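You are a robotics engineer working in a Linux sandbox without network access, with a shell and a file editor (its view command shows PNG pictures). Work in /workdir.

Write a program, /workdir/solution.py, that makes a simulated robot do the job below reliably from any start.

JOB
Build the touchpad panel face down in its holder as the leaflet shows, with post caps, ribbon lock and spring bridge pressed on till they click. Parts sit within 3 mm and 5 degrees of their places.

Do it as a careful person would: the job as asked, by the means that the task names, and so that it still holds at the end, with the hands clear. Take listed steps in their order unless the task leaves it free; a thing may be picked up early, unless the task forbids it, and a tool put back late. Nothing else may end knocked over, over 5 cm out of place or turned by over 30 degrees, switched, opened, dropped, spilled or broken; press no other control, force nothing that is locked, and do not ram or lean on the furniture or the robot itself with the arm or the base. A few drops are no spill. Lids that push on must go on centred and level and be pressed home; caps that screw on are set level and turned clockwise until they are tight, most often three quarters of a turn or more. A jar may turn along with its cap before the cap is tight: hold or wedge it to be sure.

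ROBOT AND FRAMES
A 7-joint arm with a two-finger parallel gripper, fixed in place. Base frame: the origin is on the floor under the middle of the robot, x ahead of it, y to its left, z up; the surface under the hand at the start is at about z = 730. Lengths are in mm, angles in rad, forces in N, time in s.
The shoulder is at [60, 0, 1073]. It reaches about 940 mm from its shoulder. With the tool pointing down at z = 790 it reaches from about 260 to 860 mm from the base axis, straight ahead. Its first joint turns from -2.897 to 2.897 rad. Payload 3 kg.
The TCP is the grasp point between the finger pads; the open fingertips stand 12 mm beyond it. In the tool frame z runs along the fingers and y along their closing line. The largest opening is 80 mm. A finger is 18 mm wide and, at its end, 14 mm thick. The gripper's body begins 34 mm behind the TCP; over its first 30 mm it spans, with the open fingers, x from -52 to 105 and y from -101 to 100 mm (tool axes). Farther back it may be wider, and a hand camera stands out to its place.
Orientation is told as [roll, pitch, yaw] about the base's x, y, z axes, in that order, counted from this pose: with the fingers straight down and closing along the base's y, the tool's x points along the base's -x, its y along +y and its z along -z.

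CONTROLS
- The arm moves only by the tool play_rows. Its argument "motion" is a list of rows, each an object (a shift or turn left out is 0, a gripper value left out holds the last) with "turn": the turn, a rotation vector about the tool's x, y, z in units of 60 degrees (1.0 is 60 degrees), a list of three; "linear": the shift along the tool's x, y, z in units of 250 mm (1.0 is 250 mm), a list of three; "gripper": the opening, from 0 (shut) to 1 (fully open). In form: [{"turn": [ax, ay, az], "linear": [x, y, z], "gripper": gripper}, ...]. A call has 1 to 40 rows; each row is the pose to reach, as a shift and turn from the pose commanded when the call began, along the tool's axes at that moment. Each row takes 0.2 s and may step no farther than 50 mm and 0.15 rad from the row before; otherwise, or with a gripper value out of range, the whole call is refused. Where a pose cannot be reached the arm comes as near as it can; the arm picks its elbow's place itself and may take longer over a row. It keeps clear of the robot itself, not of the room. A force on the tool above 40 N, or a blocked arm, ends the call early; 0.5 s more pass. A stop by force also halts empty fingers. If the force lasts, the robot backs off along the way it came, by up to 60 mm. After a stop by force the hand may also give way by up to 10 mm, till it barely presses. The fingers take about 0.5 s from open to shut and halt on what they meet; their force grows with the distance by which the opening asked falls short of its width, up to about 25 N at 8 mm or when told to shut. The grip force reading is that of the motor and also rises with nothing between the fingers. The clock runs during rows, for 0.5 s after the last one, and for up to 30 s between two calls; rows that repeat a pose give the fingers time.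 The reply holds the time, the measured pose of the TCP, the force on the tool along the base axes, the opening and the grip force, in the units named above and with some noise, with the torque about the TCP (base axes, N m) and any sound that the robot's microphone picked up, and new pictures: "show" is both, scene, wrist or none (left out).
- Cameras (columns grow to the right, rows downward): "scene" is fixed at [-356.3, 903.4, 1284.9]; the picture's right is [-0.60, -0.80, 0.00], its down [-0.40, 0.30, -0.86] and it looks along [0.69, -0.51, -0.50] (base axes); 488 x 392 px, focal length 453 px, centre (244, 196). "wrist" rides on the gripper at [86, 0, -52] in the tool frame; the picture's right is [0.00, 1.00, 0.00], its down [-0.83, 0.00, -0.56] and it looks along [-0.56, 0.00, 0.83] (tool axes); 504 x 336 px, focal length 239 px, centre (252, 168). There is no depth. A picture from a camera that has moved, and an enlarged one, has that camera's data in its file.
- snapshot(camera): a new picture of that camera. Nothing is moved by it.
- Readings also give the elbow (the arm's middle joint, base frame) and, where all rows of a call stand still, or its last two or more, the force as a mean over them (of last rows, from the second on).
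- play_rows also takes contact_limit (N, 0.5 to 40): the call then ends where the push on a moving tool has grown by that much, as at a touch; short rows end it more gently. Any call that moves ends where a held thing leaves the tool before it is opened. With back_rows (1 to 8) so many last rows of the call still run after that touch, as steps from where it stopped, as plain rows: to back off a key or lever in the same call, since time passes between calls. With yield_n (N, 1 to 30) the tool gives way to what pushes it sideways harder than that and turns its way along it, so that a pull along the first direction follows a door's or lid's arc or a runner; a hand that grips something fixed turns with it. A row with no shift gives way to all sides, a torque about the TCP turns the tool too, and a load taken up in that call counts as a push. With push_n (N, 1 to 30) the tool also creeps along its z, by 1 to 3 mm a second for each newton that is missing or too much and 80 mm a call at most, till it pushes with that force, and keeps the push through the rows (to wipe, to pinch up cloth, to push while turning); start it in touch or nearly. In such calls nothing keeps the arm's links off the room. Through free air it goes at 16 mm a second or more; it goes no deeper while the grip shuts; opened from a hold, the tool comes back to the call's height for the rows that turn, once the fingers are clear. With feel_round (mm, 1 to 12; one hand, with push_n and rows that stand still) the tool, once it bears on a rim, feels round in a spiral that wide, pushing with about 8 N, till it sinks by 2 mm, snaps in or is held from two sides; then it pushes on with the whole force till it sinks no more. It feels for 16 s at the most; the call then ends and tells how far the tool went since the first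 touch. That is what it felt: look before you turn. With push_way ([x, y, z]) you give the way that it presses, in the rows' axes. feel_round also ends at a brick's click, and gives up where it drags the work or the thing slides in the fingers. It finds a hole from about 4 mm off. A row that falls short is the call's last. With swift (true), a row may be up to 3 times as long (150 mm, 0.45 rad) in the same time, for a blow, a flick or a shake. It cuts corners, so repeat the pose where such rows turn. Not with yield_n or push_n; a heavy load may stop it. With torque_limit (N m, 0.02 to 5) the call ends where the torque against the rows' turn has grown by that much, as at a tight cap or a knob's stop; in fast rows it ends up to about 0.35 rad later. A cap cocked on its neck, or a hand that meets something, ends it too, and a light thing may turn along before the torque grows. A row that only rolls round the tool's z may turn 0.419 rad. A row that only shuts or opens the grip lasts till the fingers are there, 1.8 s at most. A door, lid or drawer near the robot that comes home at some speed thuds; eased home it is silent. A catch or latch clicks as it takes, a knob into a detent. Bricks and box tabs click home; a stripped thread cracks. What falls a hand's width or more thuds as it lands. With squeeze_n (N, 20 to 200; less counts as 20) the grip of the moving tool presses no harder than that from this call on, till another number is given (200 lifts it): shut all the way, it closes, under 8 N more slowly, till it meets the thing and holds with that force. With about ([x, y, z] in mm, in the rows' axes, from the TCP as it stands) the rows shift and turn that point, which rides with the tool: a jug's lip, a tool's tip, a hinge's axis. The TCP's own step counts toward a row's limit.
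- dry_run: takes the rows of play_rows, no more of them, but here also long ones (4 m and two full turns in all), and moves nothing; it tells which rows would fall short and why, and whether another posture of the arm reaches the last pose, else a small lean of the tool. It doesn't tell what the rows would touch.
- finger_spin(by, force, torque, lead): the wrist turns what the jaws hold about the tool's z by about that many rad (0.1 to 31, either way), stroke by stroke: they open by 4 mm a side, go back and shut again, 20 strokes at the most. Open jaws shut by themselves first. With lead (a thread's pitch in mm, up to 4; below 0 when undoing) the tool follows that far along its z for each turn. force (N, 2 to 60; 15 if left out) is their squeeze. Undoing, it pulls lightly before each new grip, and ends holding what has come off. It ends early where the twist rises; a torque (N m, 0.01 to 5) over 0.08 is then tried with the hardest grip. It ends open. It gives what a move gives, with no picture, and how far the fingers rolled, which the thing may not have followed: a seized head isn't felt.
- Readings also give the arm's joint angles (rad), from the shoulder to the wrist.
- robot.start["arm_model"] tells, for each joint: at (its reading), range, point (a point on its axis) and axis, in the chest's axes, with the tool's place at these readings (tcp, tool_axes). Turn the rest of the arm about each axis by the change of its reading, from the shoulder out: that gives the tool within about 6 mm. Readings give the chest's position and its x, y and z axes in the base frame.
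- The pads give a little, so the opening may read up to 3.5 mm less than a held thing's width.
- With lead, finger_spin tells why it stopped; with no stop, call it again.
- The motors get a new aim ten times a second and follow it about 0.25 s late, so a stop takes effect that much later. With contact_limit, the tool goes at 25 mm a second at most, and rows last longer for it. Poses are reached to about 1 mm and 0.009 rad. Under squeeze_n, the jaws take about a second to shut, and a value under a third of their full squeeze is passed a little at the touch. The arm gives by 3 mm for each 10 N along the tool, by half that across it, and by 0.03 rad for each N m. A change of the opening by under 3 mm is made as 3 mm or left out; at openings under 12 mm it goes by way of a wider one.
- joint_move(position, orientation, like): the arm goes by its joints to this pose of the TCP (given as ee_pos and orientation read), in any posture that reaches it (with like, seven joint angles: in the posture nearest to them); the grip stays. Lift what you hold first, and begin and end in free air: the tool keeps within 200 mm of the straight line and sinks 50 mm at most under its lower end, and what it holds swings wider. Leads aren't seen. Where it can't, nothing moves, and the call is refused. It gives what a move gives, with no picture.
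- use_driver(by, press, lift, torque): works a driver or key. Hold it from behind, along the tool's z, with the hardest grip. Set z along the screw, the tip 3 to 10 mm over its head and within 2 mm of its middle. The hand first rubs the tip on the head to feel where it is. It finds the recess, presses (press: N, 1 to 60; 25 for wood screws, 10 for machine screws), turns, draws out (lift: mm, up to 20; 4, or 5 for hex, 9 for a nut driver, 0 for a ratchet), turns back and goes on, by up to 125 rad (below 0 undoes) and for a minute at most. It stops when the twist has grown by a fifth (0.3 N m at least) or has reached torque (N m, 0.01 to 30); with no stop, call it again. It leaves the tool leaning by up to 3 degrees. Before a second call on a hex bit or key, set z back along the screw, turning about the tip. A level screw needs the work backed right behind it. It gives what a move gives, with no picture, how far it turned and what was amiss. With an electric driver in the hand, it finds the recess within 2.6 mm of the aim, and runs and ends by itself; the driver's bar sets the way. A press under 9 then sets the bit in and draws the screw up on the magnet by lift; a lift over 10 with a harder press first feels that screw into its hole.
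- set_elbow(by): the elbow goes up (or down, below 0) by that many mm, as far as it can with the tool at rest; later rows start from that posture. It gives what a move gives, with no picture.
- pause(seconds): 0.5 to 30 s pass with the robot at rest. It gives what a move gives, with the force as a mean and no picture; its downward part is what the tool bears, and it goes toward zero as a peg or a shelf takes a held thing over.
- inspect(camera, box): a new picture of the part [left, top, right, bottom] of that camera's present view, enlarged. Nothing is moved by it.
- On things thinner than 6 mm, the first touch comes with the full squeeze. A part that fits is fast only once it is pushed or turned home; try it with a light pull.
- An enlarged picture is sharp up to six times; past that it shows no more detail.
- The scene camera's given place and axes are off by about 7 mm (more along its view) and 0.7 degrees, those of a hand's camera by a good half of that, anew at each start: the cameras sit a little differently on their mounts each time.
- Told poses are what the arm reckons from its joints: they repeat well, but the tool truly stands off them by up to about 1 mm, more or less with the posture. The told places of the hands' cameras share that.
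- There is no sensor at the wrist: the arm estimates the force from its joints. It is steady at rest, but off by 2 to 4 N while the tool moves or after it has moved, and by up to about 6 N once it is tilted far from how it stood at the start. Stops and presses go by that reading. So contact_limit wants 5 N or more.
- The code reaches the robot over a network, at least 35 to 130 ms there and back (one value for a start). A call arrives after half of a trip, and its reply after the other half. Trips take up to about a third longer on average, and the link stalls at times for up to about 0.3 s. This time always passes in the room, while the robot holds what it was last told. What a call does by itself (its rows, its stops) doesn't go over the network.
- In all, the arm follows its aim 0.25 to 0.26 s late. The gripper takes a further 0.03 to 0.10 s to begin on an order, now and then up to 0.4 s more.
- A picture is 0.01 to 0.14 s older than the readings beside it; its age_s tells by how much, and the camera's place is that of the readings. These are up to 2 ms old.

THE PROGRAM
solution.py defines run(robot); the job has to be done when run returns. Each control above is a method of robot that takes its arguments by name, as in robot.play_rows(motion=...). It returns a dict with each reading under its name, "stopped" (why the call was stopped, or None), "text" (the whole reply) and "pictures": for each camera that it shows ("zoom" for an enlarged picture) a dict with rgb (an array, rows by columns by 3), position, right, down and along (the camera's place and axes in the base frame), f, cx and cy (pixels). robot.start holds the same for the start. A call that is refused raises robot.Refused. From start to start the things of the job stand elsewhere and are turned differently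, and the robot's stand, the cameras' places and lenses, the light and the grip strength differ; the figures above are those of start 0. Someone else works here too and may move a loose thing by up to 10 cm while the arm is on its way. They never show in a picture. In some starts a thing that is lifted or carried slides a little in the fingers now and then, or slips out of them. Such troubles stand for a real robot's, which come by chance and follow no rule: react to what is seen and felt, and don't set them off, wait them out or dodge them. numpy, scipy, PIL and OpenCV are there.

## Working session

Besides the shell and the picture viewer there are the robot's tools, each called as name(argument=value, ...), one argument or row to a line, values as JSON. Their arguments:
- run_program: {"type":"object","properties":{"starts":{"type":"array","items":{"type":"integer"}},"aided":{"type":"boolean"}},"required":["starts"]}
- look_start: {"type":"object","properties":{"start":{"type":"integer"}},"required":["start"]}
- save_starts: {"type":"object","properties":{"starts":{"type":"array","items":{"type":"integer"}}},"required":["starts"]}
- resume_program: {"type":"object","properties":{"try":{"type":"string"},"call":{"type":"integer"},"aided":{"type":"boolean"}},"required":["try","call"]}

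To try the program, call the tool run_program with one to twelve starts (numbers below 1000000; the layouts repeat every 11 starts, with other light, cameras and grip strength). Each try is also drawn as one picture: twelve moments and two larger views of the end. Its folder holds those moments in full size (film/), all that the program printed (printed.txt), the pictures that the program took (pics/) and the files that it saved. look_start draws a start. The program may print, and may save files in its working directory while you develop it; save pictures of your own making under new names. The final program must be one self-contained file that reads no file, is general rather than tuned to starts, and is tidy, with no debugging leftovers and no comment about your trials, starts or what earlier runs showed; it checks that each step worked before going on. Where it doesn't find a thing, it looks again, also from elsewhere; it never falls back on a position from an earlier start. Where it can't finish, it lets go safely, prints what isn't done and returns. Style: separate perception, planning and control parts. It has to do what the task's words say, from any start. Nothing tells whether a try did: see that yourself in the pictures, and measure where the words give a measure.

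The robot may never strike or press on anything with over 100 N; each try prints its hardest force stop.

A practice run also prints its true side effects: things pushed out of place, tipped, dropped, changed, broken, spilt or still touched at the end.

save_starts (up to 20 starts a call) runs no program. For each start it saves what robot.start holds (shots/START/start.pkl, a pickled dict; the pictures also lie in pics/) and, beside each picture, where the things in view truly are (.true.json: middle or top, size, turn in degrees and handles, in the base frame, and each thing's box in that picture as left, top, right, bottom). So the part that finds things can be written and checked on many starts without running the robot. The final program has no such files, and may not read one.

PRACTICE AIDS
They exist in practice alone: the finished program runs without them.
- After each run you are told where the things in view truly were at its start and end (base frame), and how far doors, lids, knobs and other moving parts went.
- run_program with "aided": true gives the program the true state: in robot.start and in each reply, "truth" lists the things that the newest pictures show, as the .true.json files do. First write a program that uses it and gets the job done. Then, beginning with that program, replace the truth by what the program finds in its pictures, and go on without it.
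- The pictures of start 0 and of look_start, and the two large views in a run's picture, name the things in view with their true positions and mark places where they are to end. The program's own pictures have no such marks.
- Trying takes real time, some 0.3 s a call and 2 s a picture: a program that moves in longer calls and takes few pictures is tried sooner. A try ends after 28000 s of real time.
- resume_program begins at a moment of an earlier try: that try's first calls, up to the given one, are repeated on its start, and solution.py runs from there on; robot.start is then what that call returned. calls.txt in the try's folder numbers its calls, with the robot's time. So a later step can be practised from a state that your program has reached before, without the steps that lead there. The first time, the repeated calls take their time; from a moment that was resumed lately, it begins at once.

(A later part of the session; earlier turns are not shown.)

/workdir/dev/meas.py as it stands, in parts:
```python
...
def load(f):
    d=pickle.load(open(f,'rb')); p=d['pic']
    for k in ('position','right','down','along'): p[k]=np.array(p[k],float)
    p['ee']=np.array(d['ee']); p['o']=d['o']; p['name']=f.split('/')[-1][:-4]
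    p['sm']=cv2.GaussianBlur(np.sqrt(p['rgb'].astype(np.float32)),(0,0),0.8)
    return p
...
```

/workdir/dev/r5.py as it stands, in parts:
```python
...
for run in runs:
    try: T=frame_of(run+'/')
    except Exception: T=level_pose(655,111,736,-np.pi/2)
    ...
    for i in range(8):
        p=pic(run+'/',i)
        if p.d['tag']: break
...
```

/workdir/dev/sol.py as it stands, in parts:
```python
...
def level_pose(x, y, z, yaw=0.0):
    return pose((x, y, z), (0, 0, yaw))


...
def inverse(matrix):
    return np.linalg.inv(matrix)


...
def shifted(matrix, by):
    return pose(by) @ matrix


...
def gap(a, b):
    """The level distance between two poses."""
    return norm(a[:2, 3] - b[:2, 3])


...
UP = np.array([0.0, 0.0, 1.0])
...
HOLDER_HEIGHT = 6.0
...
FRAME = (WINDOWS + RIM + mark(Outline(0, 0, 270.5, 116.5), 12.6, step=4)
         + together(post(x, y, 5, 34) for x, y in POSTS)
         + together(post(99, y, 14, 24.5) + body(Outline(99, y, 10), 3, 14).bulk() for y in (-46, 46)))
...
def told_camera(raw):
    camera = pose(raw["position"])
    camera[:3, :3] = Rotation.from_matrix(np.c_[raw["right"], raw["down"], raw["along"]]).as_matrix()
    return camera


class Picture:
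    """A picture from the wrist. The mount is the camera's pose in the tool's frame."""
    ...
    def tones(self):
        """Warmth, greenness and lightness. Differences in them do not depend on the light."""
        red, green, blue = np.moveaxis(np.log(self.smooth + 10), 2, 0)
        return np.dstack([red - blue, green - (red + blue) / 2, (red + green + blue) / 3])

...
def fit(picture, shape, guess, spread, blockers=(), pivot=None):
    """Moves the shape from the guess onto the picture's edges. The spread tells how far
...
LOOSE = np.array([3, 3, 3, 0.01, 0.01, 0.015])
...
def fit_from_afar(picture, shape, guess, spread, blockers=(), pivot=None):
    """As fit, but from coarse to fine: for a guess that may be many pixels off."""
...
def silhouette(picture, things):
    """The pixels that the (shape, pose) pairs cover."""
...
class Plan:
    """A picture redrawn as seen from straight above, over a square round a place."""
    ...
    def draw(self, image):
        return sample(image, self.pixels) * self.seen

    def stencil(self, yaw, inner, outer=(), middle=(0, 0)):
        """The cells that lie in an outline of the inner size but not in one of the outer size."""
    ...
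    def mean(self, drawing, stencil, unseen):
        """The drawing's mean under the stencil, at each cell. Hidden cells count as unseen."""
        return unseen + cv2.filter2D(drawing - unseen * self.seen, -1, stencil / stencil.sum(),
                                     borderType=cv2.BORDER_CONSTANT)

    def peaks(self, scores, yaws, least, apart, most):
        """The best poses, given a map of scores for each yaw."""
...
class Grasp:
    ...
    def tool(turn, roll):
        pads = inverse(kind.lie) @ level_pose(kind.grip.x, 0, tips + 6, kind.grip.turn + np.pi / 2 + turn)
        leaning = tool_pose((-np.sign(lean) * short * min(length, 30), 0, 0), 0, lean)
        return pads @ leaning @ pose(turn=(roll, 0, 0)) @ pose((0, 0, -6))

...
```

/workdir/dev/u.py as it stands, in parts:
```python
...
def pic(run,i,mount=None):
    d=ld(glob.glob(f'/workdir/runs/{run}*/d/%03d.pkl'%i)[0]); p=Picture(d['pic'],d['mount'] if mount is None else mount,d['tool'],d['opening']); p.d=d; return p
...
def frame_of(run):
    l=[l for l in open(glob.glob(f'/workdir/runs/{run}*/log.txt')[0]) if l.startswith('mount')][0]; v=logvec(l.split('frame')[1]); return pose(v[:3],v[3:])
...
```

```bash
cd /workdir/dev; sed -i "s#frame_of(run+'/')#frame_of(run)#; s#pic(run+'/',i)#pic(run,i)#" r5.py; (timeout 550 python3 r5.py 021 026 027 > r5a.txt 2>&1 &) ; sleep 4; timeout 540 python3 r5.py 028 029 030 > r5b.txt 2>&1; sleep 3; cat r5a.txt r5b.txt
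```

```text
021_start58 0.68/0.86 0.52/0.63 | 0.63/0.92 0.47/0.50
021_start59 0.61/0.90 0.47/0.65 | 0.62/0.94 0.41/0.46
021_start60 0.62/0.92 0.49/0.65 | 0.70/0.95 0.48/0.47
021_start61 0.47/0.89 0.39/0.69 | 0.72/0.89 0.48/0.49
021_start62 0.56/0.89 0.40/0.59 | 0.63/0.90 0.42/0.47
021_start63 - 0.49/0.52 | 0.58/0.91 0.39/0.46
021_start64 0.64/0.94 0.46/0.53 | 0.63/0.94 0.43/0.56
021_start65 0.53/0.90 0.42/0.64 | 0.65/0.89 0.43/0.49
021_start66 - 0.64/0.76 | 0.64/0.90 0.43/0.47
021_start67 0.78/0.92 0.55/0.65 | 0.68/0.91 0.50/0.49
021_start68 0.51/0.88 0.39/0.65 | 0.65/0.91 0.46/0.48
026_start69 0.58/0.87 0.44/0.56 | 0.65/0.90 0.48/0.48
026_start70 0.37/0.87 0.29/0.64 | 0.65/0.94 0.43/0.45
026_start71 - 0.68/0.68 | 0.66/0.93 0.44/0.52
026_start72 0.55/0.92 0.41/0.57 | 0.72/0.91 0.48/0.52
026_start73 0.66/0.91 0.48/0.67 | 0.63/0.92 0.43/0.55
026_start74 0.47/0.92 0.39/0.62 | 0.64/0.90 0.43/0.48
026_start75 0.83/0.89 0.59/0.52 | 0.61/0.91 0.41/0.43
026_start76 0.94/0.91 0.55/0.48 | 0.63/0.90 0.41/0.50
026_start77 0.90/0.89 0.62/0.72 | 0.62/0.92 0.41/0.48
026_start78 - 0.55/0.71 | 0.67/0.91 0.51/0.45
026_start79 0.46/0.62 0.39/0.63 | 0.69/0.92 0.45/0.53
027_start80 0.39/0.90 0.33/0.56 | 0.67/0.90 0.47/0.49
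027_start81 0.46/0.93 0.38/0.67 | 0.66/0.92 0.43/0.49
027_start82 0.56/0.86 0.48/0.54 | 0.68/0.92 0.47/0.49
027_start83 0.70/0.92 0.47/0.71 | 0.68/0.92 0.45/0.54
027_start84 0.60/0.94 0.45/0.62 | 0.62/0.89 0.45/0.50
027_start85 0.46/0.90 0.36/0.65 | 0.64/0.91 0.43/0.49
027_start86 0.60/0.83 0.39/0.62 | 0.62/0.92 0.41/0.50
027_start87 - 0.55/0.92 | 0.64/0.91 0.42/0.51
027_start88 0.78/0.94 0.48/0.48 | 0.63/0.89 0.42/0.44
027_start89 0.64/0.87 0.51/0.62 | 0.66/0.92 0.50/0.49
027_start90 0.70/0.88 0.52/0.66 | 0.65/0.91 0.43/0.48
028_start100 0.78/0.91 0.53/0.67 | 0.67/0.92 0.52/0.48
028_start101 0.67/0.91 0.50/0.67 | 0.64/0.92 0.45/0.52
028_start91 0.60/0.90 0.45/0.59 | 0.62/0.90 0.46/0.48
028_start92 0.39/0.87 0.33/0.69 | 0.55/0.91 0.36/0.46
028_start93 0.65/0.92 0.51/0.66 | 0.68/0.92 0.46/0.49
028_start94 - 0.41/0.55 | 0.69/0.90 0.47/0.48
028_start95 0.47/0.92 0.41/0.60 | 0.64/0.90 0.43/0.51
028_start96 - 0.49/0.59 | 0.59/0.92 0.41/0.44
028_start97 0.50/0.90 0.42/0.61 | 0.65/0.91 0.42/0.49
028_start98 0.67/0.88 0.50/0.64 | 0.66/0.93 0.45/0.48
028_start99 0.63/0.89 0.48/0.66 | 0.62/0.91 0.41/0.44
029_start102 - 0.54/0.88 | 0.61/0.91 0.44/0.50
029_start103 0.50/0.90 0.37/0.61 | 0.56/0.91 0.36/0.45
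029_start104 0.92/0.93 0.63/0.63 | 0.68/0.90 0.47/0.50
029_start105 0.49/0.90 0.36/0.59 | 0.70/0.91 0.48/0.48
029_start106 0.66/0.90 0.49/0.67 | 0.64/0.90 0.43/0.48
029_start107 0.58/0.88 0.43/0.52 | 0.64/0.92 0.44/0.46
029_start108 0.54/0.89 0.42/0.59 | 0.65/0.91 0.43/0.50
029_start109 0.36/0.87 0.32/0.52 | 0.66/0.93 0.44/0.47
029_start110 0.49/0.85 0.42/0.57 | 0.62/0.89 0.42/0.47
029_start111 - 0.75/0.73 | 0.60/0.93 0.45/0.46
029_start112 0.65/0.88 0.49/0.58 | 0.65/0.90 0.43/0.50
029_start113 0.52/0.94 0.40/0.70 | 0.64/0.91 0.46/0.49
030_start100 0.78/0.91 0.53/0.67 | 0.66/0.95 0.51/0.49
030_start114 - 0.60/0.92 | 0.60/0.92 0.42/0.45
030_start115 - 0.60/0.65 | 0.70/0.93 0.47/0.55
030_start116 0.44/0.70 0.36/0.60 | 0.72/0.91 0.48/0.49
030_start117 - 0.53/0.59 | 0.67/0.89 0.45/0.48
030_start118 0.30/0.91 0.26/0.62 | 0.69/0.89 0.47/0.49 | 0.61/0.92 0.41/0.47 | 0.59/0.93 0.38/0.47 | 0.61/0.91 0.40/0.51 | 0.55/0.88 0.38/0.52 | - - | 0.34/0.90 0.36/0.38
030_start119 0.62/0.91 0.48/0.58 | 0.64/0.91 0.43/0.50
030_start120 0.58/0.89 0.41/0.68 | 0.65/0.92 0.44/0.59
030_start121 0.85/0.92 0.63/0.71 | 0.62/0.92 0.41/0.48
030_start91 0.60/0.90 0.45/0.59 | 0.61/0.90 0.45/0.49
030_start94 - 0.41/0.55 | 0.68/0.91 0.46/0.48
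030_start96 - 0.49/0.59 | 0.60/0.91 0.41/0.54
```

```bash
cd /workdir; cat src/d_vision.py; cat dev/x_log.py dev/x_drop.py dev/f.sh dev/final.sh dev/build.sh
```

```text
# ---------------------------------------------------------------------------
# Perception: pictures, and fitting a shape's edges to them
# ---------------------------------------------------------------------------

def told_camera(raw):
    camera = pose(raw["position"])
    camera[:3, :3] = Rotation.from_matrix(np.c_[raw["right"], raw["down"], raw["along"]]).as_matrix()
    return camera


class Picture:
    """A picture from the wrist. The mount is the camera's pose in the tool's frame."""

    def __init__(self, raw, mount, tool, opening):
        self.rgb = np.asarray(raw["rgb"])
        self.focal = raw["f"]
        self.centre = np.array([raw["cx"], raw["cy"]], float)
        self.tool, self.opening = tool, opening
        self.camera = tool @ mount
        self.smooth = cv2.GaussianBlur(self.rgb.astype(np.float32), (0, 0), 0.8)

    def reduced(self, factor):
        """The picture with fewer pixels, where the factor is under 1."""
        factor = min(factor, 1)
        rgb = cv2.resize(self.rgb, None, fx=factor, fy=factor, interpolation=cv2.INTER_AREA)
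        raw = {"rgb": rgb, "f": factor * self.focal, "cx": factor * self.centre[0], "cy": factor * self.centre[1]}
        return Picture(raw, inverse(self.tool) @ self.camera, self.tool, self.opening)

    def scale(self, point):
        """Pixels to the mm at this point."""
        return self.focal / self.depth(point)

    @property
    def eye(self):
        return self.camera[:3, 3]

    @property
    def hand(self):
        return fingers(self.opening), self.tool

    def depth(self, points):
        return (points - self.eye) @ self.camera[:3, 2]

    def project(self, points):
        local = (np.asarray(points, float) - self.eye) @ self.camera[:3, :3]
        return self.centre + self.focal * local[..., :2] / np.maximum(local[..., 2:], 1e-3)

    def on_level(self, pixels, z):
        """The points at height z that these pixels show."""
        plan = (np.asarray(pixels, float) - self.centre) / self.focal
        rays = plan @ self.camera[:3, :2].T + self.camera[:3, 2]
        return self.eye + rays * (z - self.eye[2]) / rays[..., 2:]

    def holds(self, pixels, margin=0.0):
        return np.all((pixels > margin) & (pixels < np.array(self.rgb.shape[1::-1]) - margin), axis=-1)

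    def flow(self, points, ways):
        """Pixels moved by each point for a unit step along its way."""
        return (self.project(points + 0.01 * ways) - self.project(points)) / 0.01

    @cached_property
    def tones(self):
        """Warmth, greenness and lightness. Differences in them do not depend on the light."""
        red, green, blue = np.moveaxis(np.log(self.smooth + 10), 2, 0)
        return np.dstack([red - blue, green - (red + blue) / 2, (red + green + blue) / 3])

    @cached_property
    def slopes(self):
        """The products xx, xy and yy of the colour's slopes, relative to the brightness."""
        level = cv2.blur(self.smooth.mean(2), (5, 5))[..., None] + 25
        across = cv2.Sobel(self.smooth, -1, 1, 0, scale=0.125) / level
        along = cv2.Sobel(self.smooth, -1, 0, 1, scale=0.125) / level
        return np.dstack([(across * across).sum(2), (across * along).sum(2), (along * along).sum(2)])


def sample(image, pixels):
    """The image's values at a two-dimensional array of pixels."""
    return cv2.remap(image, (pixels - 0.5).astype(np.float32), None, cv2.INTER_LINEAR,
                     borderMode=cv2.BORDER_REPLICATE)


def hidden(eye, points, solids, margin):
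    """Which points the solids, grown by the margin, hide from the eye."""
    low, high = solids[:, None, :3] - margin, solids[:, None, 3:6] + margin
    rays = points - eye + 1e-9
    near, far = np.sort([(low - eye) / rays, (high - eye) / rays], axis=0)
    offset = eye[:2] - (low + high)[..., :2] / 2
    radius = (high - low)[..., 0] / 2
    square = (rays[:, :2] ** 2).sum(1)
    middle = -(offset * rays[:, :2]).sum(2) / square
    spread = np.sqrt(np.maximum(middle ** 2 - ((offset ** 2).sum(2) - radius ** 2) / square, 0))
    is_round = solids[:, 6:] > 0
    enter = np.maximum(near.max(2), np.where(is_round, middle - spread, 0))
    leave = np.minimum(far.min(2), np.where(is_round, middle + spread, 1))
    return ((enter < leave) & (enter < 1)).any(0)


def unobstructed(picture, points, blockers, margin=0.7):
    """Which points are in the picture and not hidden by the (shape, pose) pairs."""
    clear = picture.holds(picture.project(points), 3) & (picture.depth(points) > 20)
    for shape, place in blockers:
        back = inverse(place)
        clear[clear] = ~hidden(apply(back, picture.eye), apply(back, points[clear]), shape.solids, margin)
    return clear


def visible_edges(picture, shape, place, blockers, most=360):
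    """Points and tangents, in the shape's frame, of the edges that should show."""
    edges = shape.edges
    eye = apply(inverse(place), picture.eye)
    front_a, front_b = (((eye - edges[:, :3]) * edges[:, k:k + 3]).sum(1) > 0 for k in (6, 9))
    edges = edges[(front_a ^ front_b) | (front_a & (edges[:, 12] > 0))]
    edges = edges[unobstructed(picture, apply(place, edges[:, :3]), blockers)]
    edges = edges[~hidden(eye, edges[:, :3], shape.core, -0.2)]
    edges = edges[::len(edges) // most + 1]
    return edges[:, :3], edges[:, 3:6]


def edge_frames(picture, place, points, tangents):
    """The edge points in the base frame, their pixels and their normals in the picture."""
    points = apply(place, points)
    along = unit(picture.flow(points, tangents @ place[:3, :3].T) + 1e-9)
    return points, picture.project(points), along[:, ::-1] * [1, -1]


def twist_flow(picture, points, pivot):
    """Pixels moved by each point for a unit shift along, and turn about, the pivot's axes."""
    axes = pivot[:3, :3].T
    ways = [np.broadcast_to(axis, points.shape) for axis in axes]
    ways += [np.cross(axis, points - pivot[:3, 3]) for axis in axes]
    return np.stack([picture.flow(points, way) for way in ways], axis=2)


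def edge_evidence(picture, pixels, normals):
    """From 0 to 1: how clearly an edge with each normal passes through each pixel."""
    xx, xy, yy = np.moveaxis(sample(picture.slopes, pixels), -1, 0)
    across = xx * normals[:, 0] ** 2 + 2 * xy * normals[:, 0] * normals[:, 1] + yy * normals[:, 1] ** 2
    strength = np.maximum(np.sqrt(np.abs(across)) - np.sqrt(np.abs(xx + yy - across)), 0)
    return strength / (strength + 0.06)


def best_twist(picture, pixels, normals, flow, spread):
    """Tries a grid of twists along the three loosest ways."""
    reach = np.sqrt((flow ** 2).sum(1).mean(0)) * spread * 2
    ways = [k for k in np.argsort(-reach)[:3] if reach[k] > 1.5]
    if not ways:
        return np.zeros(6)
    ticks = [np.linspace(-2, 2, 2 * int(min(np.ceil(reach[k] / 1.3), 9)) + 1) for k in ways]
    grid = np.stack(np.meshgrid(*ticks), axis=-1).reshape(-1, len(ways))
    twists = np.zeros((len(grid), 6))
    twists[:, ways] = grid * spread[ways]
    some = slice(None, None, len(pixels) // 120 + 1)
    moved = pixels[some] + np.einsum("nij,kj->kni", flow[some], twists)
    scores = edge_evidence(picture, moved, normals[some]).mean(1) - 0.004 * (grid ** 2).sum(1)
    return twists[np.argmax(scores)]


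def edge_offsets(picture, pixels, normals, radius):
    """How far along each normal the nearest clear edge lies, and whether there is one."""
    ticks = np.arange(-radius - 1, radius + 1.1, 0.5)
    across = pixels[:, None] + normals[:, None] * ticks[:, None]
    along = (normals[:, ::-1] * [1, -1])[:, None]
    profile = sum(sample(picture.smooth, across + k * along) for k in (-1, 0, 1)) / 3
    slope = norm(profile[:, 2:] - profile[:, :-2], axis=2)
    before, here, after, ticks = slope[:, :-2], slope[:, 1:-1], slope[:, 2:], ticks[2:-2]
    merit = here * ((here >= before) & (here > after)) * np.exp(-0.5 * (ticks / radius) ** 2)
    pick = np.arange(len(pixels)), merit.argmax(1)
    bend = np.minimum(before[pick] - 2 * here[pick] + after[pick], -1e-6)
    offsets = ticks[pick[1]] + np.clip(0.25 * (before[pick] - after[pick]) / bend, -0.5, 0.5)
    return offsets, merit[pick] > 0.03 * (profile.mean((1, 2)) + 40)


@dataclass
class Sighting:
    """A fitted pose. Support is the share of the expected edges that were found there."""
    pose: np.ndarray
    support: float = 0.0
    count: int = 0
    information: np.ndarray = None


def fit(picture, shape, guess, spread, blockers=(), pivot=None):
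    """Moves the shape from the guess onto the picture's edges. The spread tells how far
    off the guess may be, along and about the axes of the pivot (default: its own)."""
    pivot = guess if pivot is None else pivot
    spread = np.asarray(spread, float)
    held = inverse(pivot) @ guess
    twist = np.zeros(6)
    for stage, radius in enumerate((None, 4, 3, 2, 2, 1.5)):
        moved = pivot @ pose(twist[:3], twist[3:])
        if stage in (0, 1, 4):
            edges = visible_edges(picture, shape, moved @ held, blockers)
            if len(edges[0]) < 12:
                return Sighting(guess)
        points, pixels, normals = edge_frames(picture, moved @ held, *edges)
        flow = twist_flow(picture, points, moved)
        if radius is None:
            twist = best_twist(picture, pixels, normals, flow, spread)
            continue
        offsets, found = edge_offsets(picture, pixels, normals, radius)
        rows = np.einsum("ni,nij->nj", normals, flow)
        noise = np.hypot(0.25, 0.1 * picture.scale(points))
        step = np.zeros(6)
        for _ in range(4):
            misses = offsets - rows @ step
            weights = found / (1 + (misses / np.maximum(radius / 4, noise)) ** 2) ** 2
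            weights = weights / noise ** 2 * min(1, 30 / len(rows))
            information = rows.T @ (rows * weights[:, None])
            step = np.linalg.solve(information + np.diag(spread ** -2),
                                   rows.T @ (weights * offsets) - twist / spread ** 2)
        twist = twist + step
    support = np.mean(found & (np.abs(offsets - rows @ step) < 0.6 + 1.5 * noise))
    return Sighting(pivot @ pose(twist[:3], twist[3:]) @ held, support, len(rows), information)


LOOSE = np.array([3, 3, 3, 0.01, 0.01, 0.015])
ON_LEVEL = np.array([2, 2, 0.2, 0.002, 0.002, 0.03])


def whitener(sighting, shift_error, turn_error):
    """Scales a twist from the sighting by how unlikely it is, given some error of the arm."""
    error = np.diag([shift_error ** 2] * 3 + [turn_error ** 2] * 3)
    weight = sighting.information @ inverse(np.eye(6) + error @ sighting.information)
    return np.linalg.cholesky((weight + weight.T) / 2 + 1e-6 * np.eye(6)).T


def fit_together(pictures, shape, guess, spread, blockers=(), pivot=None):
    """The pose that agrees best with all the pictures, with the support in all of them."""
    pivot = guess if pivot is None else pivot
    sightings = [fit(picture, shape, guess, spread, [*blockers, picture.hand], pivot) for picture in pictures]
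    information, evidence = np.diag(np.asarray(spread, float) ** -2), np.zeros(6)
    for seen in sightings:
        if seen.support > 0.4:
            scale = whitener(seen, 0.3, 0.001)
            information = information + scale.T @ scale
            evidence += scale.T @ scale @ twist_of(inverse(pivot) @ seen.pose @ inverse(guess) @ pivot)
    twist = np.linalg.solve(information, evidence)
    count = sum(seen.count for seen in sightings)
    support = sum(seen.support * seen.count for seen in sightings) / max(count, 1)
    return Sighting(pivot @ pose(twist[:3], twist[3:]) @ inverse(pivot) @ guess, support, count)


def fit_from_afar(picture, shape, guess, spread, blockers=(), pivot=None):
    """As fit, but from coarse to fine: for a guess that may be many pixels off."""
    held = np.eye(4) if pivot is None else inverse(guess) @ pivot
    for factor, share in ((0.25, 1.0), (0.5, 0.6), (1.0, 0.3)):
        seen = fit(picture.reduced(factor), shape, guess, share * np.asarray(spread), blockers, guess @ held)
        guess = seen.pose
    return seen


def calibrate(frame_views, finger_views, told_mount, frame):
    """The camera's true mount and the frame's pose, from pictures of the frame and of the fingers,
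    and whether all the pictures agree with them."""
    def unpack(values):
        return told_mount @ pose(values[:3], values[3:6]), level_pose(*values[6:])

    def misses(values):
        mount, frame = unpack(values)
        return np.concatenate([values[:6] / LOOSE] + [
            scale @ twist_of(inverse(tool @ mount @ in_camera) @ (frame if of_frame else tool))
            for tool, in_camera, of_frame, scale in terms])

    unknowns = np.r_[np.zeros(6), frame[:3, 3], yaw_of(frame)]
    for turn in range(5):
        mount, frame = unpack(unknowns)
        terms = []
        for picture in frame_views + finger_views:
            picture.camera = picture.tool @ mount
        for picture in frame_views:
            seen = (fit_from_afar(picture, FRAME, frame, 3 * LOOSE, [picture.hand]) if turn < 2 else
                    fit(picture, FRAME, frame, LOOSE, [picture.hand]))
            if seen.support > 0.55:
                terms.append((picture.tool, inverse(picture.camera) @ seen.pose, True, whitener(seen, 0.3, 0.001)))
        for picture in finger_views if turn else ():
            seen = fit(picture, finger_marks(picture.opening), picture.tool, (1, 1, 5 / turn, 0.007, 0.007, 0.01))
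            if seen.support > 0.6:
                terms.append((picture.tool, inverse(picture.camera) @ seen.pose, False, whitener(seen, 0.2, 0.003)))
        unknowns = least_squares(misses, unknowns, loss="soft_l1", x_scale="jac").x
    mount, frame = unpack(unknowns)
    dbg('calibrated', len(terms), np.abs(misses(unknowns)[6:]).max().round(1))  #DBG
    return mount, frame, len(terms) >= 5 and np.abs(misses(unknowns)[6:]).max() < 8


# ---- dev logging
import pickle as _pk, os as _os, traceback as _tb
np.set_printoptions(precision=3,suppress=True,linewidth=200)
_n=[0]; _tag=['']; _truth=[None]; _log=[]
def _f(a):
    if isinstance(a,np.ndarray) and a.shape==(6,): return '[%.1f %.1f %.1f|%.3f %.3f %.3f]'%tuple(a)
    return str(a).replace('np.float64','').replace('np.float32','').replace('array','')
def dbg(*a):
    with open('log.txt','a') as f: f.write(' '.join(_f(x) for x in a)+'\n')
def tag(t): _tag[0]=t
def err(item,axes=None):
    c=item.middle[:3,3]; T=[t for t in (_truth[0] or []) if t['name']==item.kind.name]
    if not T: return 'T?'
    t=min(T,key=lambda t:norm(np.array(t['centre'])-c)); d=np.array(t['centre'])-c; d[2]=sum(t['foot_top_z'])/2-c[2]
    dy=wrap(np.radians(t['yaw'])-yaw_of(item.pose))
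    if item.kind.turns==2: dy=wrap(2*dy)/2
    if axes is not None: d=d@axes[:3,:3]
    return 'T(%.1f %.1f %.1f yaw %.0f tilt %s)'%(*d,np.degrees(dy) if item.kind.turns else 0,t.get('tilt'))
def _extra(r):
    return ' '.join(l for l in r['text'].split('\n')[1:] if l.split(':')[0] not in ('time_s','ee_pos','orientation','wrist_force','moment','opening','grasp_force','joint angles','elbow','chest position','chest axes','mean force','truth') and not l.startswith('joints allow'))[:260]
def say(A,w,goal):
    r=A.arm.reply; dbg(w,r['time_s'],twist_of(inverse(goal)@A.arm.pose@A.hold.pose),'F',r['wrist_force'],r['opening'],r['stopped'] or '',_extra(r))
class _Spy:
    def __init__(s,robot,arm): s._r=robot; s._a=arm
    def __getattr__(s,k):
        v=getattr(s._r,k)
        if k not in('snapshot','inspect'): return v
        def f(**kw):
            r=v(**kw); a=s._a; _os.makedirs('d',exist_ok=True); _truth[0]=r.get('truth')
            raw=dict(list(r['pictures'].values())[0])
            _pk.dump(dict(pic=raw,tool=a.pose,opening=a.opening,mount=a.mount,truth=r.get('truth'),tag=_tag[0],q=a.joints,t=a.reply['time_s']),open('d/%03d.pkl'%_n[0],'wb'))
            dbg('  pic',_n[0],_tag[0]); _n[0]+=1
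            return r
        return f
_init=Arm.__init__
def _i(self,robot): _init(self,robot); self.robot=_Spy(robot,self)
Arm.__init__=_i
def finish(A):
    tag('end'); A.arm.look(); dbg('END',A.arm.reply['time_s'])
_run=run
def run(robot):
    try: _run(robot)
    except Exception: dbg('CRASH',_tb.format_exc()); print('CRASH',_tb.format_exc()[-300:])
_note=Arm.note; _st=['']
def _nt(self,reply):
    r=_note(self,reply); m=re.search(r'stops so far: [^\n]*',reply['text'])
    if m and m.group(0)!=_st[0]:
        _st[0]=m.group(0); dbg('FORCESTOP',reply['time_s'],_st[0],[f.name for f in _tb.extract_stack()[-6:-1]],(reply['stopped'] or '')[:80],self.force)
    return r
Arm.note=_nt

# ---- dev experiment: let parts go in mid-carry, to try the recovery
_carry=Assembler.carry; _done=set(); _rng=[]
def _c(A,goal):
    arm,w,kind=A.arm,A.world,A.hold.kind; n=len(A.steps)
    if not _rng: _rng.append(np.random.default_rng(int(abs(arm.mount[0,3])*1e5)%100000))
    rng=_rng[0]
    if n in _done or rng.random()>(0.5 if kind.falls else 0.25): _done.add(n); return _carry(A,goal)
    _done.add(n)
    level=12+max([w.frame[2,3]+34]+[i.pose[2,3]+i.kind.height for i in w.built])
    arm.shift((level-w.table_z)*UP,step=15); A.check_hold()
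    end=shifted(goal,(level-goal[2,3])*UP)@inverse(A.hold.pose); u=rng.uniform(.15,.9); d=unit(end[:3,3]-arm.pose[:3,3])
    at=shifted(end,(1-u)*(arm.pose[:3,3]-end[:3,3])); v=rng.uniform(10,40)*min(1,(1.1-u)*4)
    try: A.travel(shifted(at,-3*v*d))
    except NoWay: return _carry(A,goal)
    o=arm.opening; rows=[]
    for k in range(1,7):
        c=inverse(arm.pose)@shifted(arm.pose,min(k,5)*v*d); rows.append(dict(linear=(c[:3,3]/250).tolist(),gripper=0 if k<3 else min(1,(o+8)/80)))
    arm.note(arm.robot.play_rows(motion=rows)); arm.grip(0); dbg('INJECT',kind.name,round(u,2),round(v*5))
    A.check_hold(); _carry(A,goal)
Assembler.carry=_c
#!/bin/bash
grep -v -E "^swing|^  pic" | sed -E 's/; the commanded pose[^.]*got//; s/stopped in row [0-9]+: the force on the tool changed by as much as was asked/TOUCH/; s/; the commanded pose is now the measured one//g; s/stopped in row [0-9]+: it sank and bears again, or is held from two sides/SANK/g; s/the tool went since the first touch/went/; s/[()]//g' | cut -c1-${1:-190}
#!/bin/bash
# final build: no logging lines, no extras
cd /workdir
python3 - <<'PY'
import glob,re
s='\n\n\n'.join(open(f).read().strip('\n') for f in sorted(glob.glob('src/*.py')))+'\n'
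s=''.join(l for l in s.splitlines(True) if '#DBG' not in l)
open('solution.py','w').write(s)
PY
python3 -m py_compile solution.py && awk 'length>120{print "long",FNR}' solution.py; wc -l solution.py
#!/bin/bash
# usage: build.sh [extra files appended]  -> solution.py ; always refreshes dev/sol.py (no extras)
cd /workdir
cat src/*.py > dev/sol.py
cat src/*.py "$@" > solution.py
python3 -m py_compile solution.py
```

```bash
cd /workdir; ls runs/030_start118 runs/030_start118/pics | head -30; ls shots | head -40; cat runs/030_start118/pics/000_wrist.json | head -c 700; echo; grep -h "^mount" runs/029*/log.txt | sed 's/.*frame//'
```

```text
runs/030_start118:
calls.txt
d
film
film.png
log.txt
pics
printed.txt
solution.py

runs/030_start118/pics:
000_scene.json
000_scene.png
000_wrist.json
000_wrist.png
001_scene.json
001_scene.png
002_wrist.json
002_wrist.png
006_wrist.json
006_wrist.png
009_wrist.json
009_wrist.png
013_wrist.json
013_wrist.png
016_wrist.json
016_wrist.png
020_wrist.json
020_wrist.png
024_wrist.json
0
1
10
2
3
4
5
6
7
8
9
{"position": [315.5, -142.2, 1073.5], "right": [0.0001, 1.0, -0.0019], "down": [0.8251, 0.001, 0.565], "along": [0.5651, -0.0015, -0.8251], "f": 239.0, "cx": 252.0, "cy": 168.0, "age_s": 0.098}
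 [420.0 434.3 736.0|0.000 0.000 -0.783] True
 [525.8 469.3 736.0|0.000 0.000 -0.789] True
 [490.1 505.0 735.2|0.000 0.000 -0.783] True
 [419.9 363.4 735.5|0.000 0.000 -0.785] True
 [491.2 504.6 735.9|0.000 0.000 -0.783] True
 [654.3 110.1 735.7|0.000 0.000 -1.569] True
 [419.8 434.3 736.0|0.000 0.000 -0.783] True
 [455.5 398.8 735.6|0.000 0.000 -0.787] True
 [419.5 434.4 735.4|0.000 0.000 -0.784] True
 [490.5 363.5 736.2|0.000 0.000 -0.786] True
 [604.0 159.8 735.4|0.000 0.000 -1.568] True
 [419.9 434.2 735.7|0.000 0.000 -0.784] True
```

```bash
cd /workdir; dev/f.sh < runs/030_start116/log.txt | tail -60; cat src/a_geometry.py
```

```text
take 460.4 [-1.0 0.1 0.4|-0.002 -0.007 -0.007] 12.9 20.1 None
held [-1.2 -0.1 0.4|-0.000 -0.005 -0.000] 0.81 54 T-1.0 0.1 0.1 yaw 0 tilt 0
held [-0.2 -0.1 -0.2|0.000 0.009 -0.000] 0.68 53 T-1.1 -0.8 -0.5 yaw 0 tilt 0
local frame [0.3 0.1 -0.0|-0.000 -0.000 0.002] 0.95 22
hover 469.0 [-0.5 -0.7 10.0|-0.000 0.002 -0.002] F [-1.8, 1.8, 1.8] 12.9  
lower 470.7 [-0.4 -1.1 1.9|-0.000 0.002 -0.002] F [-1.9, 0.5, 2.5] 12.9 TOUCH
push 472.9 [-0.4 0.3 -1.2|0.010 0.000 -0.000] F [-6.3, -5.3, 26.6] 12.7  heard: snap
placed [-0.1 0.9 0.1|0.000 0.001 -0.000] 0.87 89 1.0 0.85 0 T0.3 0.5 0.6 yaw 0 tilt 0
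STEP post cap -121, 43, 27.6 478.5
fetch post cap  [ 276. -188.    0.]
again post cap 16 [0.6, 0.84, [0.88, 0.92, 1.  , 1.  , 1.  , 4.64], 0.6, 0.84, [0.88, 0.92, 1.  , 1.  , 1.  , 4.64]]
examined post cap [-0.5 0.3 0.0|0.000 0.000 0.000] True T-0.4 -0.8 0.1 yaw 0 tilt 0
soft 12.9 [ 0.1  0.  -0.1] 
take 489.0 [-0.3 0.3 0.8|-0.007 0.000 -0.000] 12.7 30.7 None
INJECT post cap 0.49 180
DROPPED post cap None [ 16.98  -38.014  74.867]
FAIL the post cap slipped out of the fingers
combed [[99.0, -84.0, 0.0], 0.0, 0.76]
identified [ 99. -84.  -0.] 0.0 0.76 0.9, 178, 0.93, 1.0, 0.1 T0.2 -0.3 0.2 yaw 0 tilt 0
recover [5.24, 0.4, -6.0, -0.12, 0.0, 0.0, 12.0], 3.9 False
fetch post cap  [ 331. -216.    0.]
again post cap 16 [0.8, 0.81, [0.87, 0.92, 0.98, 1.  , 1.  , 4.65], 0.8, 0.81, [0.87, 0.92, 0.98, 1.  , 1.  , 4.65]]
examined post cap [-0.8 -0.1 0.0|0.000 0.000 0.000] True T-0.3 -0.5 0.1 yaw 0 tilt 0
soft 12.9 [0.  0.1 0.1] 
take 549.5 [0.0 -0.4 0.1|0.003 -0.003 -0.003] 12.7 30.6 None
held [-1.0 -0.2 0.7|-0.005 -0.014 0.000] 0.87 53 T0.4 -0.2 -0.5 yaw 0 tilt 1
held [-1.0 -0.2 0.7|-0.004 -0.015 0.000] 0.83 53 T-0.5 -0.7 -0.2 yaw 0 tilt 2
local frame [0.6 0.2 -0.0|-0.000 -0.000 -0.001] 0.79 14
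hover 557.3 [0.1 0.1 9.5|-0.001 0.004 0.000] F [-2.7, -1.8, 1.5] 12.7  
lower 559.0 [0.4 -0.2 1.2|-0.001 0.004 0.000] F [-0.6, -0.3, 2.9] 12.7 TOUCH
push 561.2 [0.7 -0.4 -0.2|-0.001 0.000 0.000] F [-5.6, -8.6, 27.0] 12.7  heard: snap
placed [0.6 -0.4 0.0|0.001 -0.000 0.000] 0.87 89 1.0 0.73 0 T0.9 0.1 0.5 yaw 0 tilt 0
STEP post cap 49, -43, 27.6 566.8
fetch post cap  [ 361. -171.    0.]
again post cap 16 [0.8, 0.86, [0.91, 0.91, 0.98, 1.  , 1.  , 4.64], 0.8, 0.86, [0.91, 0.91, 0.98, 1.  , 1.  , 4.64]]
examined post cap [-0.7 -0.4 0.0|0.000 0.000 0.000] True T0.5 -0.3 0.1 yaw 0 tilt 0
soft 12.9 [0.1 0.  0. ] 
take 578.5 [-0.4 -0.1 -0.2|-0.004 -0.002 -0.000] 12.7 31.0 None
held [-1.0 -0.1 0.7|0.000 -0.009 -0.000] 0.85 52 T-0.5 -0.2 0.0 yaw 0 tilt 0
held [-0.1 -0.1 0.1|0.002 0.005 -0.000] 0.73 52 T-0.6 -0.1 -0.6 yaw 0 tilt 0
local frame [0.3 0.0 0.0|-0.000 -0.000 -0.000] 0.47 62
hover 585.8 [0.1 0.3 9.7|-0.001 0.003 -0.000] F [0.5, 0.5, -0.6] 12.7  
lower 587.1 [-0.0 0.6 7.1|-0.001 0.003 -0.000] F [0.1, 0.7, -0.4] 12.7 TOUCH
feel 591.2 [-2.2 -0.4 0.5|-0.001 0.005 -0.000] F [-1.4, -1.1, 1.9] 12.7 SANK went: [-1.0, -2.5, -6.8] heard: snap SANK
placed [-0.7 -0.2 -0.6|-0.001 -0.001 0.000] 0.81 89 1.0 0.85 0 T-0.2 -1.1 0.5 yaw 0 tilt 0
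STEP post cap 49, 43, 27.6 596.0
fetch post cap [5.24, 0.4, -6.0, -0.12, 0.0, 0.0, 12.0], 3.8 [ 99. -84.   0.]
again post cap 16 [0.4, 0.78, [0.84, 0.93, 0.96, 1.  , 1.  , 4.65], 0.5, 0.77, [0.82, 0.93, 0.96, 1.  , 1.  , 4.65]]
examined post cap [-0.2 -0.3 0.0|0.000 0.000 -0.000] True T0.4 -0.0 0.1 yaw 0 tilt 0
soft 12.9 [-0.2  0.1 -0.1] 
take 637.2 [0.5 -0.5 -0.3|0.005 0.001 0.007] 12.7 31.3 None
FAIL joint_move was refused: it found no way there; nothing moved
FAIL joint_move was refused: it found no way there; nothing moved
FAIL joint_move was refused: it found no way there; nothing moved
FAIL joint_move was refused: it found no way there; nothing moved
FAIL joint_move was refused: it found no way there; nothing moved
FAIL joint_move was refused: it found no way there; nothing moved
FAIL joint_move was refused: it found no way there; nothing moved
FAIL joint_move was refused: it found no way there; nothing moved
END 712.4
"""Assembles the touchpad panel in its holder, in the order of the leaflet.

Perception fits edge models of the parts to pictures from the wrist (World).
Planning picks grasps and routes that keep clear of what was seen (Planner).
Control turns poses into calls of the robot (Arm). The job itself, with its
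checks and its ways of recovering, is put together from these (Assembler).

Lengths are in mm, angles in rad and forces in N. Poses are 4 x 4 matrices in
the base frame unless their name says otherwise.
"""
import re
from collections import Counter
from dataclasses import dataclass, field, replace
from functools import cached_property, lru_cache
from itertools import islice, product

import cv2
import numpy as np
from scipy.ndimage import map_coordinates
from scipy.optimize import least_squares
from scipy.spatial.transform import Rotation


class Failure(Exception):
    """A step could not be done."""


# ---------------------------------------------------------------------------
# Geometry
# ---------------------------------------------------------------------------

FINGERS_DOWN = np.diag([-1.0, 1.0, -1.0, 1.0])


def pose(position=(0, 0, 0), turn=(0, 0, 0)):
    """The pose with this position and rotation vector."""
    matrix = np.eye(4)
    matrix[:3, :3] = Rotation.from_rotvec(turn).as_matrix()
    matrix[:3, 3] = position
    return matrix


def level_pose(x, y, z, yaw=0.0):
    return pose((x, y, z), (0, 0, yaw))


def tool_pose(position, yaw, lean=0.0):
    """Fingers down, turned by yaw, their tips leaning toward the yaw's direction."""
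    return pose(position, (0, 0, yaw)) @ pose(turn=(0, -lean, 0)) @ FINGERS_DOWN


def inverse(matrix):
    return np.linalg.inv(matrix)


def apply(matrix, points):
    return np.asarray(points, float) @ matrix[:3, :3].T + matrix[:3, 3]


def shifted(matrix, by):
    return pose(by) @ matrix


def turn_of(matrix):
    return Rotation.from_matrix(matrix[:3, :3]).as_rotvec()


def yaw_of(matrix):
    """The turn about the vertical, taken from the y axis."""
    return np.arctan2(-matrix[0, 1], matrix[1, 1])


def tilt_of(matrix):
    return np.arccos(np.clip(matrix[2, 2], -1, 1))


def wrap(angle, low=-np.pi):
    return (angle - low) % (2 * np.pi) + low


def norm(vector, axis=None):
    return np.linalg.norm(vector, axis=axis)


def gap(a, b):
    """The level distance between two poses."""
    return norm(a[:2, 3] - b[:2, 3])


def blend(a, b, share):
    """The pose that lies this share of the straight way from a to b."""
    result = a @ pose(turn=share * turn_of(inverse(a) @ b))
    result[:3, 3] = a[:3, 3] + share * (b[:3, 3] - a[:3, 3])
    return result


def twist_of(matrix):
    return np.r_[matrix[:3, 3], turn_of(matrix)]


def differ(a, b, sideways, upward, turn):
    """Whether two poses differ by more than this."""
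    twist = twist_of(inverse(a) @ b)
    return norm(twist[:2]) > sideways or abs(twist[2]) > upward or norm(twist[3:]) > turn
```

```bash
cd /workdir/dev; cat > r6.py <<'EOF'
from u import *
import json
def spot2(picture, table_z):
    plan = Plan(picture, level_pose(400, 150, table_z + HOLDER_HEIGHT + 5), 700, 5, silhouette(picture, [picture.hand]))
    light = plan.draw(picture.tones[..., 2] - np.median(picture.tones[..., 2]))
    yaws, scores = np.arange(0, 2 * np.pi, np.pi / 24), []
    for yaw in yaws:
        floor = [plan.mean(light, plan.stencil(yaw, size, middle=middle), 0) for size, middle in (
            ((250, 18), (0, -46)), ((250, 18), (0, 46)), ((36, 60), (54, 0)))]
        dark = [plan.mean(light, plan.stencil(yaw, size, middle=middle), 0) for size, middle in (
            ((70, 36), (-20, 0)), ((18, 40), (99, 0)), ((280, 8), (0, -69)), ((280, 8), (0, 69)))]
        scores.append((np.min(floor, axis=0) + np.mean(floor,axis=0) - np.max(dark, axis=0) - np.mean(dark, axis=0)) / 2)
    out=[]
    for s, guess in plan.peaks(scores, yaws, 0.2, 40, 4):
        seen = fit_from_afar(picture, FRAME, shifted(guess, -5*UP), (9, 9, 3, 0.005, 0.005, 0.06), [picture.hand])
        seen = fit(picture, FRAME, seen.pose, LOOSE, [picture.hand]); out.append((s,seen,guess))
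    return out
runs=sorted(r.split('/')[-1] for r in glob.glob('/workdir/runs/0[23]*_start*') if glob.glob(r+'/d/002.pkl') and r.split('/')[-1][:3] in sys.argv[1:])
for run in runs:
    try: T=frame_of(run)
    except Exception: T=level_pose(655,111,736,-np.pi/2)
    p0=pic(run,0); row=[]
    for cam in ('scene','wrist'):
        raw=json.load(open(f'/workdir/runs/{run}/pics/000_{cam}.json')); raw['rgb']=cv2.imread(f'/workdir/runs/{run}/pics/000_{cam}.png')[:,:,::-1].copy()
        p=Picture(raw,inverse(p0.tool)@told_camera(raw),p0.tool,80); t=time.time()
        o=sorted(spot2(p,730),key=lambda x:-x[1].support)
        row.append(' '.join('%.2f/%.2f/n%d/e%d'%(s,x.support,x.count,gap(x.pose,T)) for s,x,g in o[:2]))
    print(run,p0.tool[:3,3].round(),' | '.join(row),'%.1fs'%(time.time()-t),flush=True)
EOF
(timeout 550 python3 r6.py 021 026 027 > r5a.txt 2>&1 &) ; sleep 4; timeout 540 python3 r6.py 028 029 030 > r5b.txt 2>&1; sleep 3; cat r5a.txt r5b.txt
```

```text
021_start58 [ 409.  257. 1047.] 0.68/0.88/n282/e23 0.51/0.63/n284/e61 | 0.80/0.93/n260/e2 0.47/0.58/n194/e59 2.4s
021_start59 [ 208.  384. 1024.] 0.61/0.90/n271/e10 0.47/0.65/n282/e54 | 0.59/0.91/n286/e2 0.38/0.48/n286/e38 2.0s
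021_start60 [ 236.  366. 1042.] 0.62/0.92/n281/e20 0.49/0.66/n282/e28 | 0.69/0.91/n287/e2 0.47/0.52/n285/e41 2.1s
021_start61 [ 458.  -81. 1052.] 0.47/0.87/n279/e20 0.39/0.68/n280/e51 | 0.21/0.36/n288/e353 1.8s
021_start62 [ 398.  352. 1027.] 0.56/0.89/n272/e19 0.40/0.62/n282/e60 | 0.70/0.91/n288/e3 0.44/0.43/n288/e36 2.1s
021_start63 [279. 322. 990.] 0.49/0.60/n269/e34 0.23/0.53/n260/e466 | 0.21/0.36/n298/e284 0.20/0.21/n211/e261 1.8s
021_start64 [  44.  483. 1002.] 0.64/0.94/n281/e21 0.45/0.52/n283/e24 | 0.65/0.93/n285/e9 0.46/0.59/n285/e45 2.0s
021_start65 [452. 331. 972.] 0.53/0.90/n280/e22 0.42/0.65/n281/e21 | 0.85/0.91/n255/e4 0.46/0.55/n208/e61 2.0s
021_start66 [465. 161. 977.] 0.64/0.77/n272/e38 0.49/0.63/n270/e65 | 0.42/0.87/n296/e4 0.25/0.37/n245/e192 2.1s
021_start67 [ 497.  -42. 1007.] 0.78/0.92/n277/e15 0.55/0.66/n283/e51 | 0.23/0.49/n303/e324 0.24/0.43/n222/e251 1.8s
021_start68 [ 446.  -19. 1072.] 0.51/0.89/n274/e14 0.39/0.63/n282/e47 | 0.75/0.93/n288/e5 0.47/0.49/n289/e35 2.2s
026_start69 [468. 168. 999.] 0.58/0.88/n279/e23 0.44/0.56/n281/e63 | 0.51/0.85/n315/e2 0.47/0.42/n267/e111 2.1s
026_start70 [327. 374. 985.] 0.37/0.88/n269/e5 0.29/0.54/n271/e39 | 0.65/0.91/n287/e1 0.43/0.47/n286/e37 2.0s
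026_start71 [ 402.   83. 1054.] 0.67/0.67/n273/e42 0.52/0.59/n282/e10 | 0.40/0.91/n290/e2 0.37/0.37/n239/e107 2.0s
026_start72 [ 381.  410. 1032.] 0.55/0.91/n281/e14 0.41/0.54/n282/e51 | 0.95/0.91/n289/e5 0.56/0.51/n261/e45 2.2s
026_start73 [ 394.  284. 1064.] 0.65/0.92/n283/e6 0.48/0.67/n283/e40 | 0.68/0.92/n288/e1 0.44/0.50/n284/e39 2.1s
026_start74 [ 458.  305. 1057.] 0.47/0.92/n273/e2 0.32/0.62/n269/e106 | 0.67/0.89/n288/e8 0.45/0.52/n288/e16 2.1s
026_start75 [ 123.  533. 1006.] 0.83/0.89/n284/e3 0.59/0.56/n285/e43 | 0.67/0.88/n257/e1 0.40/0.49/n192/e104 2.1s
026_start76 [140. 540. 981.] 0.94/0.91/n286/e13 0.55/0.48/n288/e120 | 0.56/0.89/n208/e0 0.47/0.60/n236/e38 2.2s
026_start77 [ 384.  395. 1008.] 0.90/0.90/n277/e18 0.62/0.73/n285/e33 | 0.90/0.84/n287/e5 0.52/0.43/n267/e34 2.1s
026_start78 [ 511.  -37. 1012.] 0.55/0.75/n271/e50 0.32/0.63/n271/e103 | 0.25/0.45/n326/e328 0.24/0.36/n230/e255 1.3s
026_start79 [458. 159. 991.] 0.39/0.64/n267/e28 0.47/0.63/n269/e5 | 0.70/0.92/n287/e4 0.49/0.49/n287/e43 1.6s
027_start80 [ 466.   65. 1022.] 0.39/0.90/n269/e4 0.30/0.56/n269/e102 | 0.29/0.83/n189/e5 0.22/0.36/n270/e225 1.5s
027_start81 [ 387.  404. 1054.] 0.46/0.93/n280/e12 0.38/0.56/n275/e37 | 0.83/0.90/n287/e4 0.50/0.54/n287/e20 1.6s
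027_start82 [ 345.  365. 1073.] 0.56/0.85/n273/e23 0.48/0.57/n281/e47 | 0.76/0.94/n287/e1 0.51/0.44/n287/e38 1.6s
027_start83 [ 364.  426. 1050.] 0.70/0.92/n283/e8 0.46/0.72/n285/e32 | 0.94/0.92/n293/e0 0.58/0.52/n284/e40 1.6s
027_start84 [ 410.  248. 1050.] 0.60/0.93/n282/e12 0.46/0.62/n282/e53 | 0.66/0.93/n275/e6 0.46/0.58/n241/e32 1.5s
027_start85 [506.  48. 990.] 0.46/0.90/n279/e17 0.36/0.65/n281/e47 | 0.67/0.90/n287/e6 0.44/0.48/n288/e45 1.6s
027_start86 [ 417.  159. 1033.] 0.60/0.82/n271/e15 0.40/0.60/n281/e55 | 0.59/0.90/n188/e2 0.22/0.36/n256/e176 1.6s
027_start87 [ 351.  335. 1066.] 0.55/0.92/n278/e31 0.42/0.62/n281/e52 | 0.88/0.92/n288/e4 0.53/0.58/n286/e29 1.6s
027_start88 [207. 348. 976.] 0.78/0.94/n287/e12 0.45/0.47/n287/e48 | 0.62/0.88/n286/e4 0.40/0.47/n286/e39 1.6s
027_start89 [283. 330. 998.] 0.64/0.87/n270/e19 0.49/0.62/n281/e28 | 0.71/0.89/n288/e4 0.48/0.45/n286/e39 1.6s
027_start90 [ 470. -122.  974.] 0.70/0.91/n274/e15 0.52/0.67/n282/e24 | 0.58/0.91/n219/e2 0.29/0.54/n181/e42 1.5s
028_start100 [ 378.  294. 1026.] 0.78/0.92/n284/e3 0.53/0.65/n286/e41 | 0.88/0.90/n288/e2 0.54/0.55/n287/e20 2.0s
028_start101 [ 439.  206. 1073.] 0.68/0.90/n274/e7 0.50/0.67/n283/e42 | 0.73/0.95/n287/e6 0.48/0.47/n288/e54 2.0s
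028_start91 [ 337.  447. 1069.] 0.60/0.90/n281/e8 0.45/0.59/n283/e31 | 0.93/0.83/n292/e3 0.49/0.45/n286/e105 2.0s
028_start92 [  26.  559. 1063.] 0.39/0.86/n270/e31 0.33/0.70/n269/e57 | 0.59/0.88/n285/e8 0.42/0.57/n283/e31 2.0s
028_start93 [ 519.  116. 1010.] 0.65/0.91/n282/e2 0.51/0.65/n282/e38 | 0.23/0.33/n249/e281 0.23/0.31/n267/e216 1.9s
028_start94 [150. 483. 976.] 0.41/0.58/n267/e51 0.32/0.54/n269/e38 | 0.63/0.77/n212/e1 0.52/0.53/n245/e36 2.0s
028_start95 [467. 123. 975.] 0.47/0.71/n273/e25 0.41/0.61/n281/e57 |  1.6s
028_start96 [ 464. -203. 1077.] 0.49/0.64/n278/e55 0.37/0.56/n281/e82 | 0.67/0.87/n286/e3 0.44/0.43/n276/e40 2.1s
028_start97 [ 455.  210. 1070.] 0.50/0.89/n280/e4 0.42/0.60/n281/e42 | 0.69/0.92/n198/e3 0.34/0.59/n334/e37 2.1s
028_start98 [493.  31. 971.] 0.67/0.88/n283/e7 0.50/0.65/n284/e48 | 0.22/0.22/n206/e198 1.8s
028_start99 [ 357.  432. 1036.] 0.63/0.89/n283/e12 0.48/0.65/n284/e31 | 0.92/0.86/n292/e10 0.56/0.46/n285/e39 2.1s
029_start102 [   2.  551. 1012.] 0.54/0.88/n274/e40 0.44/0.56/n281/e83 | 0.61/0.90/n260/e7 0.44/0.56/n279/e28 2.0s
029_start103 [  -7.  508. 1062.] 0.50/0.89/n282/e18 0.36/0.61/n282/e58 | 0.50/0.73/n283/e3 0.38/0.45/n281/e32 2.0s
029_start104 [ 362.  393. 1029.] 0.92/0.94/n285/e10 0.63/0.63/n285/e50 | 0.81/0.95/n287/e3 0.52/0.48/n287/e37 2.1s
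029_start105 [437.  70. 975.] 0.49/0.90/n273/e24 0.32/0.59/n281/e76 | 0.38/0.84/n288/e6 0.35/0.32/n237/e111 2.0s
029_start106 [  44.  502. 1078.] 0.66/0.91/n281/e15 0.49/0.66/n285/e56 | 0.65/0.92/n284/e2 0.46/0.58/n284/e37 2.0s
029_start107 [ 483.  -72. 1040.] 0.58/0.88/n280/e9 0.43/0.56/n281/e51 | 0.68/0.94/n286/e2 0.44/0.53/n288/e37 2.1s
029_start108 [ -42.  514. 1076.] 0.54/0.89/n278/e4 0.42/0.59/n282/e48 | 0.67/0.86/n286/e5 0.49/0.59/n283/e42 2.2s
029_start109 [ 401.  359. 1002.] 0.36/0.88/n267/e14 0.32/0.61/n270/e40 | 0.91/0.91/n289/e4 0.54/0.47/n280/e44 2.2s
029_start110 [ 449.  231. 1052.] 0.49/0.84/n269/e15 0.42/0.59/n269/e37 | 0.71/0.91/n216/e6 0.31/0.61/n359/e34 1.5s
029_start111 [ 307.  436. 1053.] 0.75/0.73/n278/e36 0.54/0.52/n284/e22 | 0.83/0.88/n291/e4 0.55/0.52/n287/e32 1.6s
029_start112 [515.  51. 993.] 0.66/0.88/n280/e27 0.49/0.59/n285/e69 | 0.78/0.92/n288/e4 0.46/0.47/n288/e43 1.6s
029_start113 [ 130.  403. 1076.] 0.52/0.93/n270/e7 0.40/0.69/n270/e58 | 0.72/0.91/n289/e7 0.46/0.52/n286/e22 1.6s
030_start100 [ 378.  294. 1026.] 0.78/0.92/n284/e2 0.53/0.65/n286/e41 | 0.88/0.90/n288/e2 0.54/0.55/n287/e20 1.6s
030_start114 [ 387.  136. 1066.] 0.60/0.92/n278/e32 0.45/0.61/n282/e72 | 0.59/0.95/n229/e4 0.31/0.63/n192/e44 1.5s
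030_start115 [ 461.  311. 1014.] 0.60/0.77/n282/e50 0.47/0.54/n282/e47 | 0.74/0.93/n252/e6 0.49/0.58/n219/e45 1.5s
030_start116 [476. 272. 982.] 0.44/0.68/n270/e19 0.36/0.59/n275/e41 | 0.63/0.87/n355/e2 0.30/0.29/n284/e267 1.6s
030_start117 [411. 380. 976.] 0.53/0.64/n279/e39 0.39/0.53/n282/e55 | 0.68/0.92/n289/e1 0.44/0.50/n273/e57 1.6s
030_start118 [ 401. -141. 1023.] 0.30/0.92/n269/e0 0.26/0.57/n269/e36 | 0.68/0.92/n271/e7 0.40/0.36/n274/e29 1.6s
030_start119 [  67.  465. 1000.] 0.62/0.91/n275/e13 0.48/0.62/n282/e57 | 0.66/0.91/n284/e6 0.46/0.61/n285/e24 1.6s
030_start120 [ 415.  251. 1039.] 0.58/0.88/n269/e3 0.41/0.64/n270/e39 | 0.81/0.92/n288/e7 0.46/0.52/n282/e15 1.6s
030_start121 [ 422.  125. 1061.] 0.85/0.93/n276/e18 0.63/0.72/n285/e59 | 0.56/0.91/n354/e4 0.45/0.34/n288/e106 1.6s
030_start91 [ 337.  447. 1069.] 0.60/0.90/n281/e7 0.45/0.59/n283/e31 | 0.93/0.83/n292/e3 0.49/0.45/n286/e105 1.6s
030_start94 [150. 483. 976.] 0.41/0.58/n267/e51 0.32/0.54/n269/e38 | 0.63/0.77/n212/e1 0.52/0.53/n245/e36 1.6s
030_start96 [ 464. -203. 1077.] 0.49/0.64/n278/e55 0.37/0.56/n281/e82 | 0.67/0.87/n286/e3 0.44/0.43/n276/e40 1.6s
```

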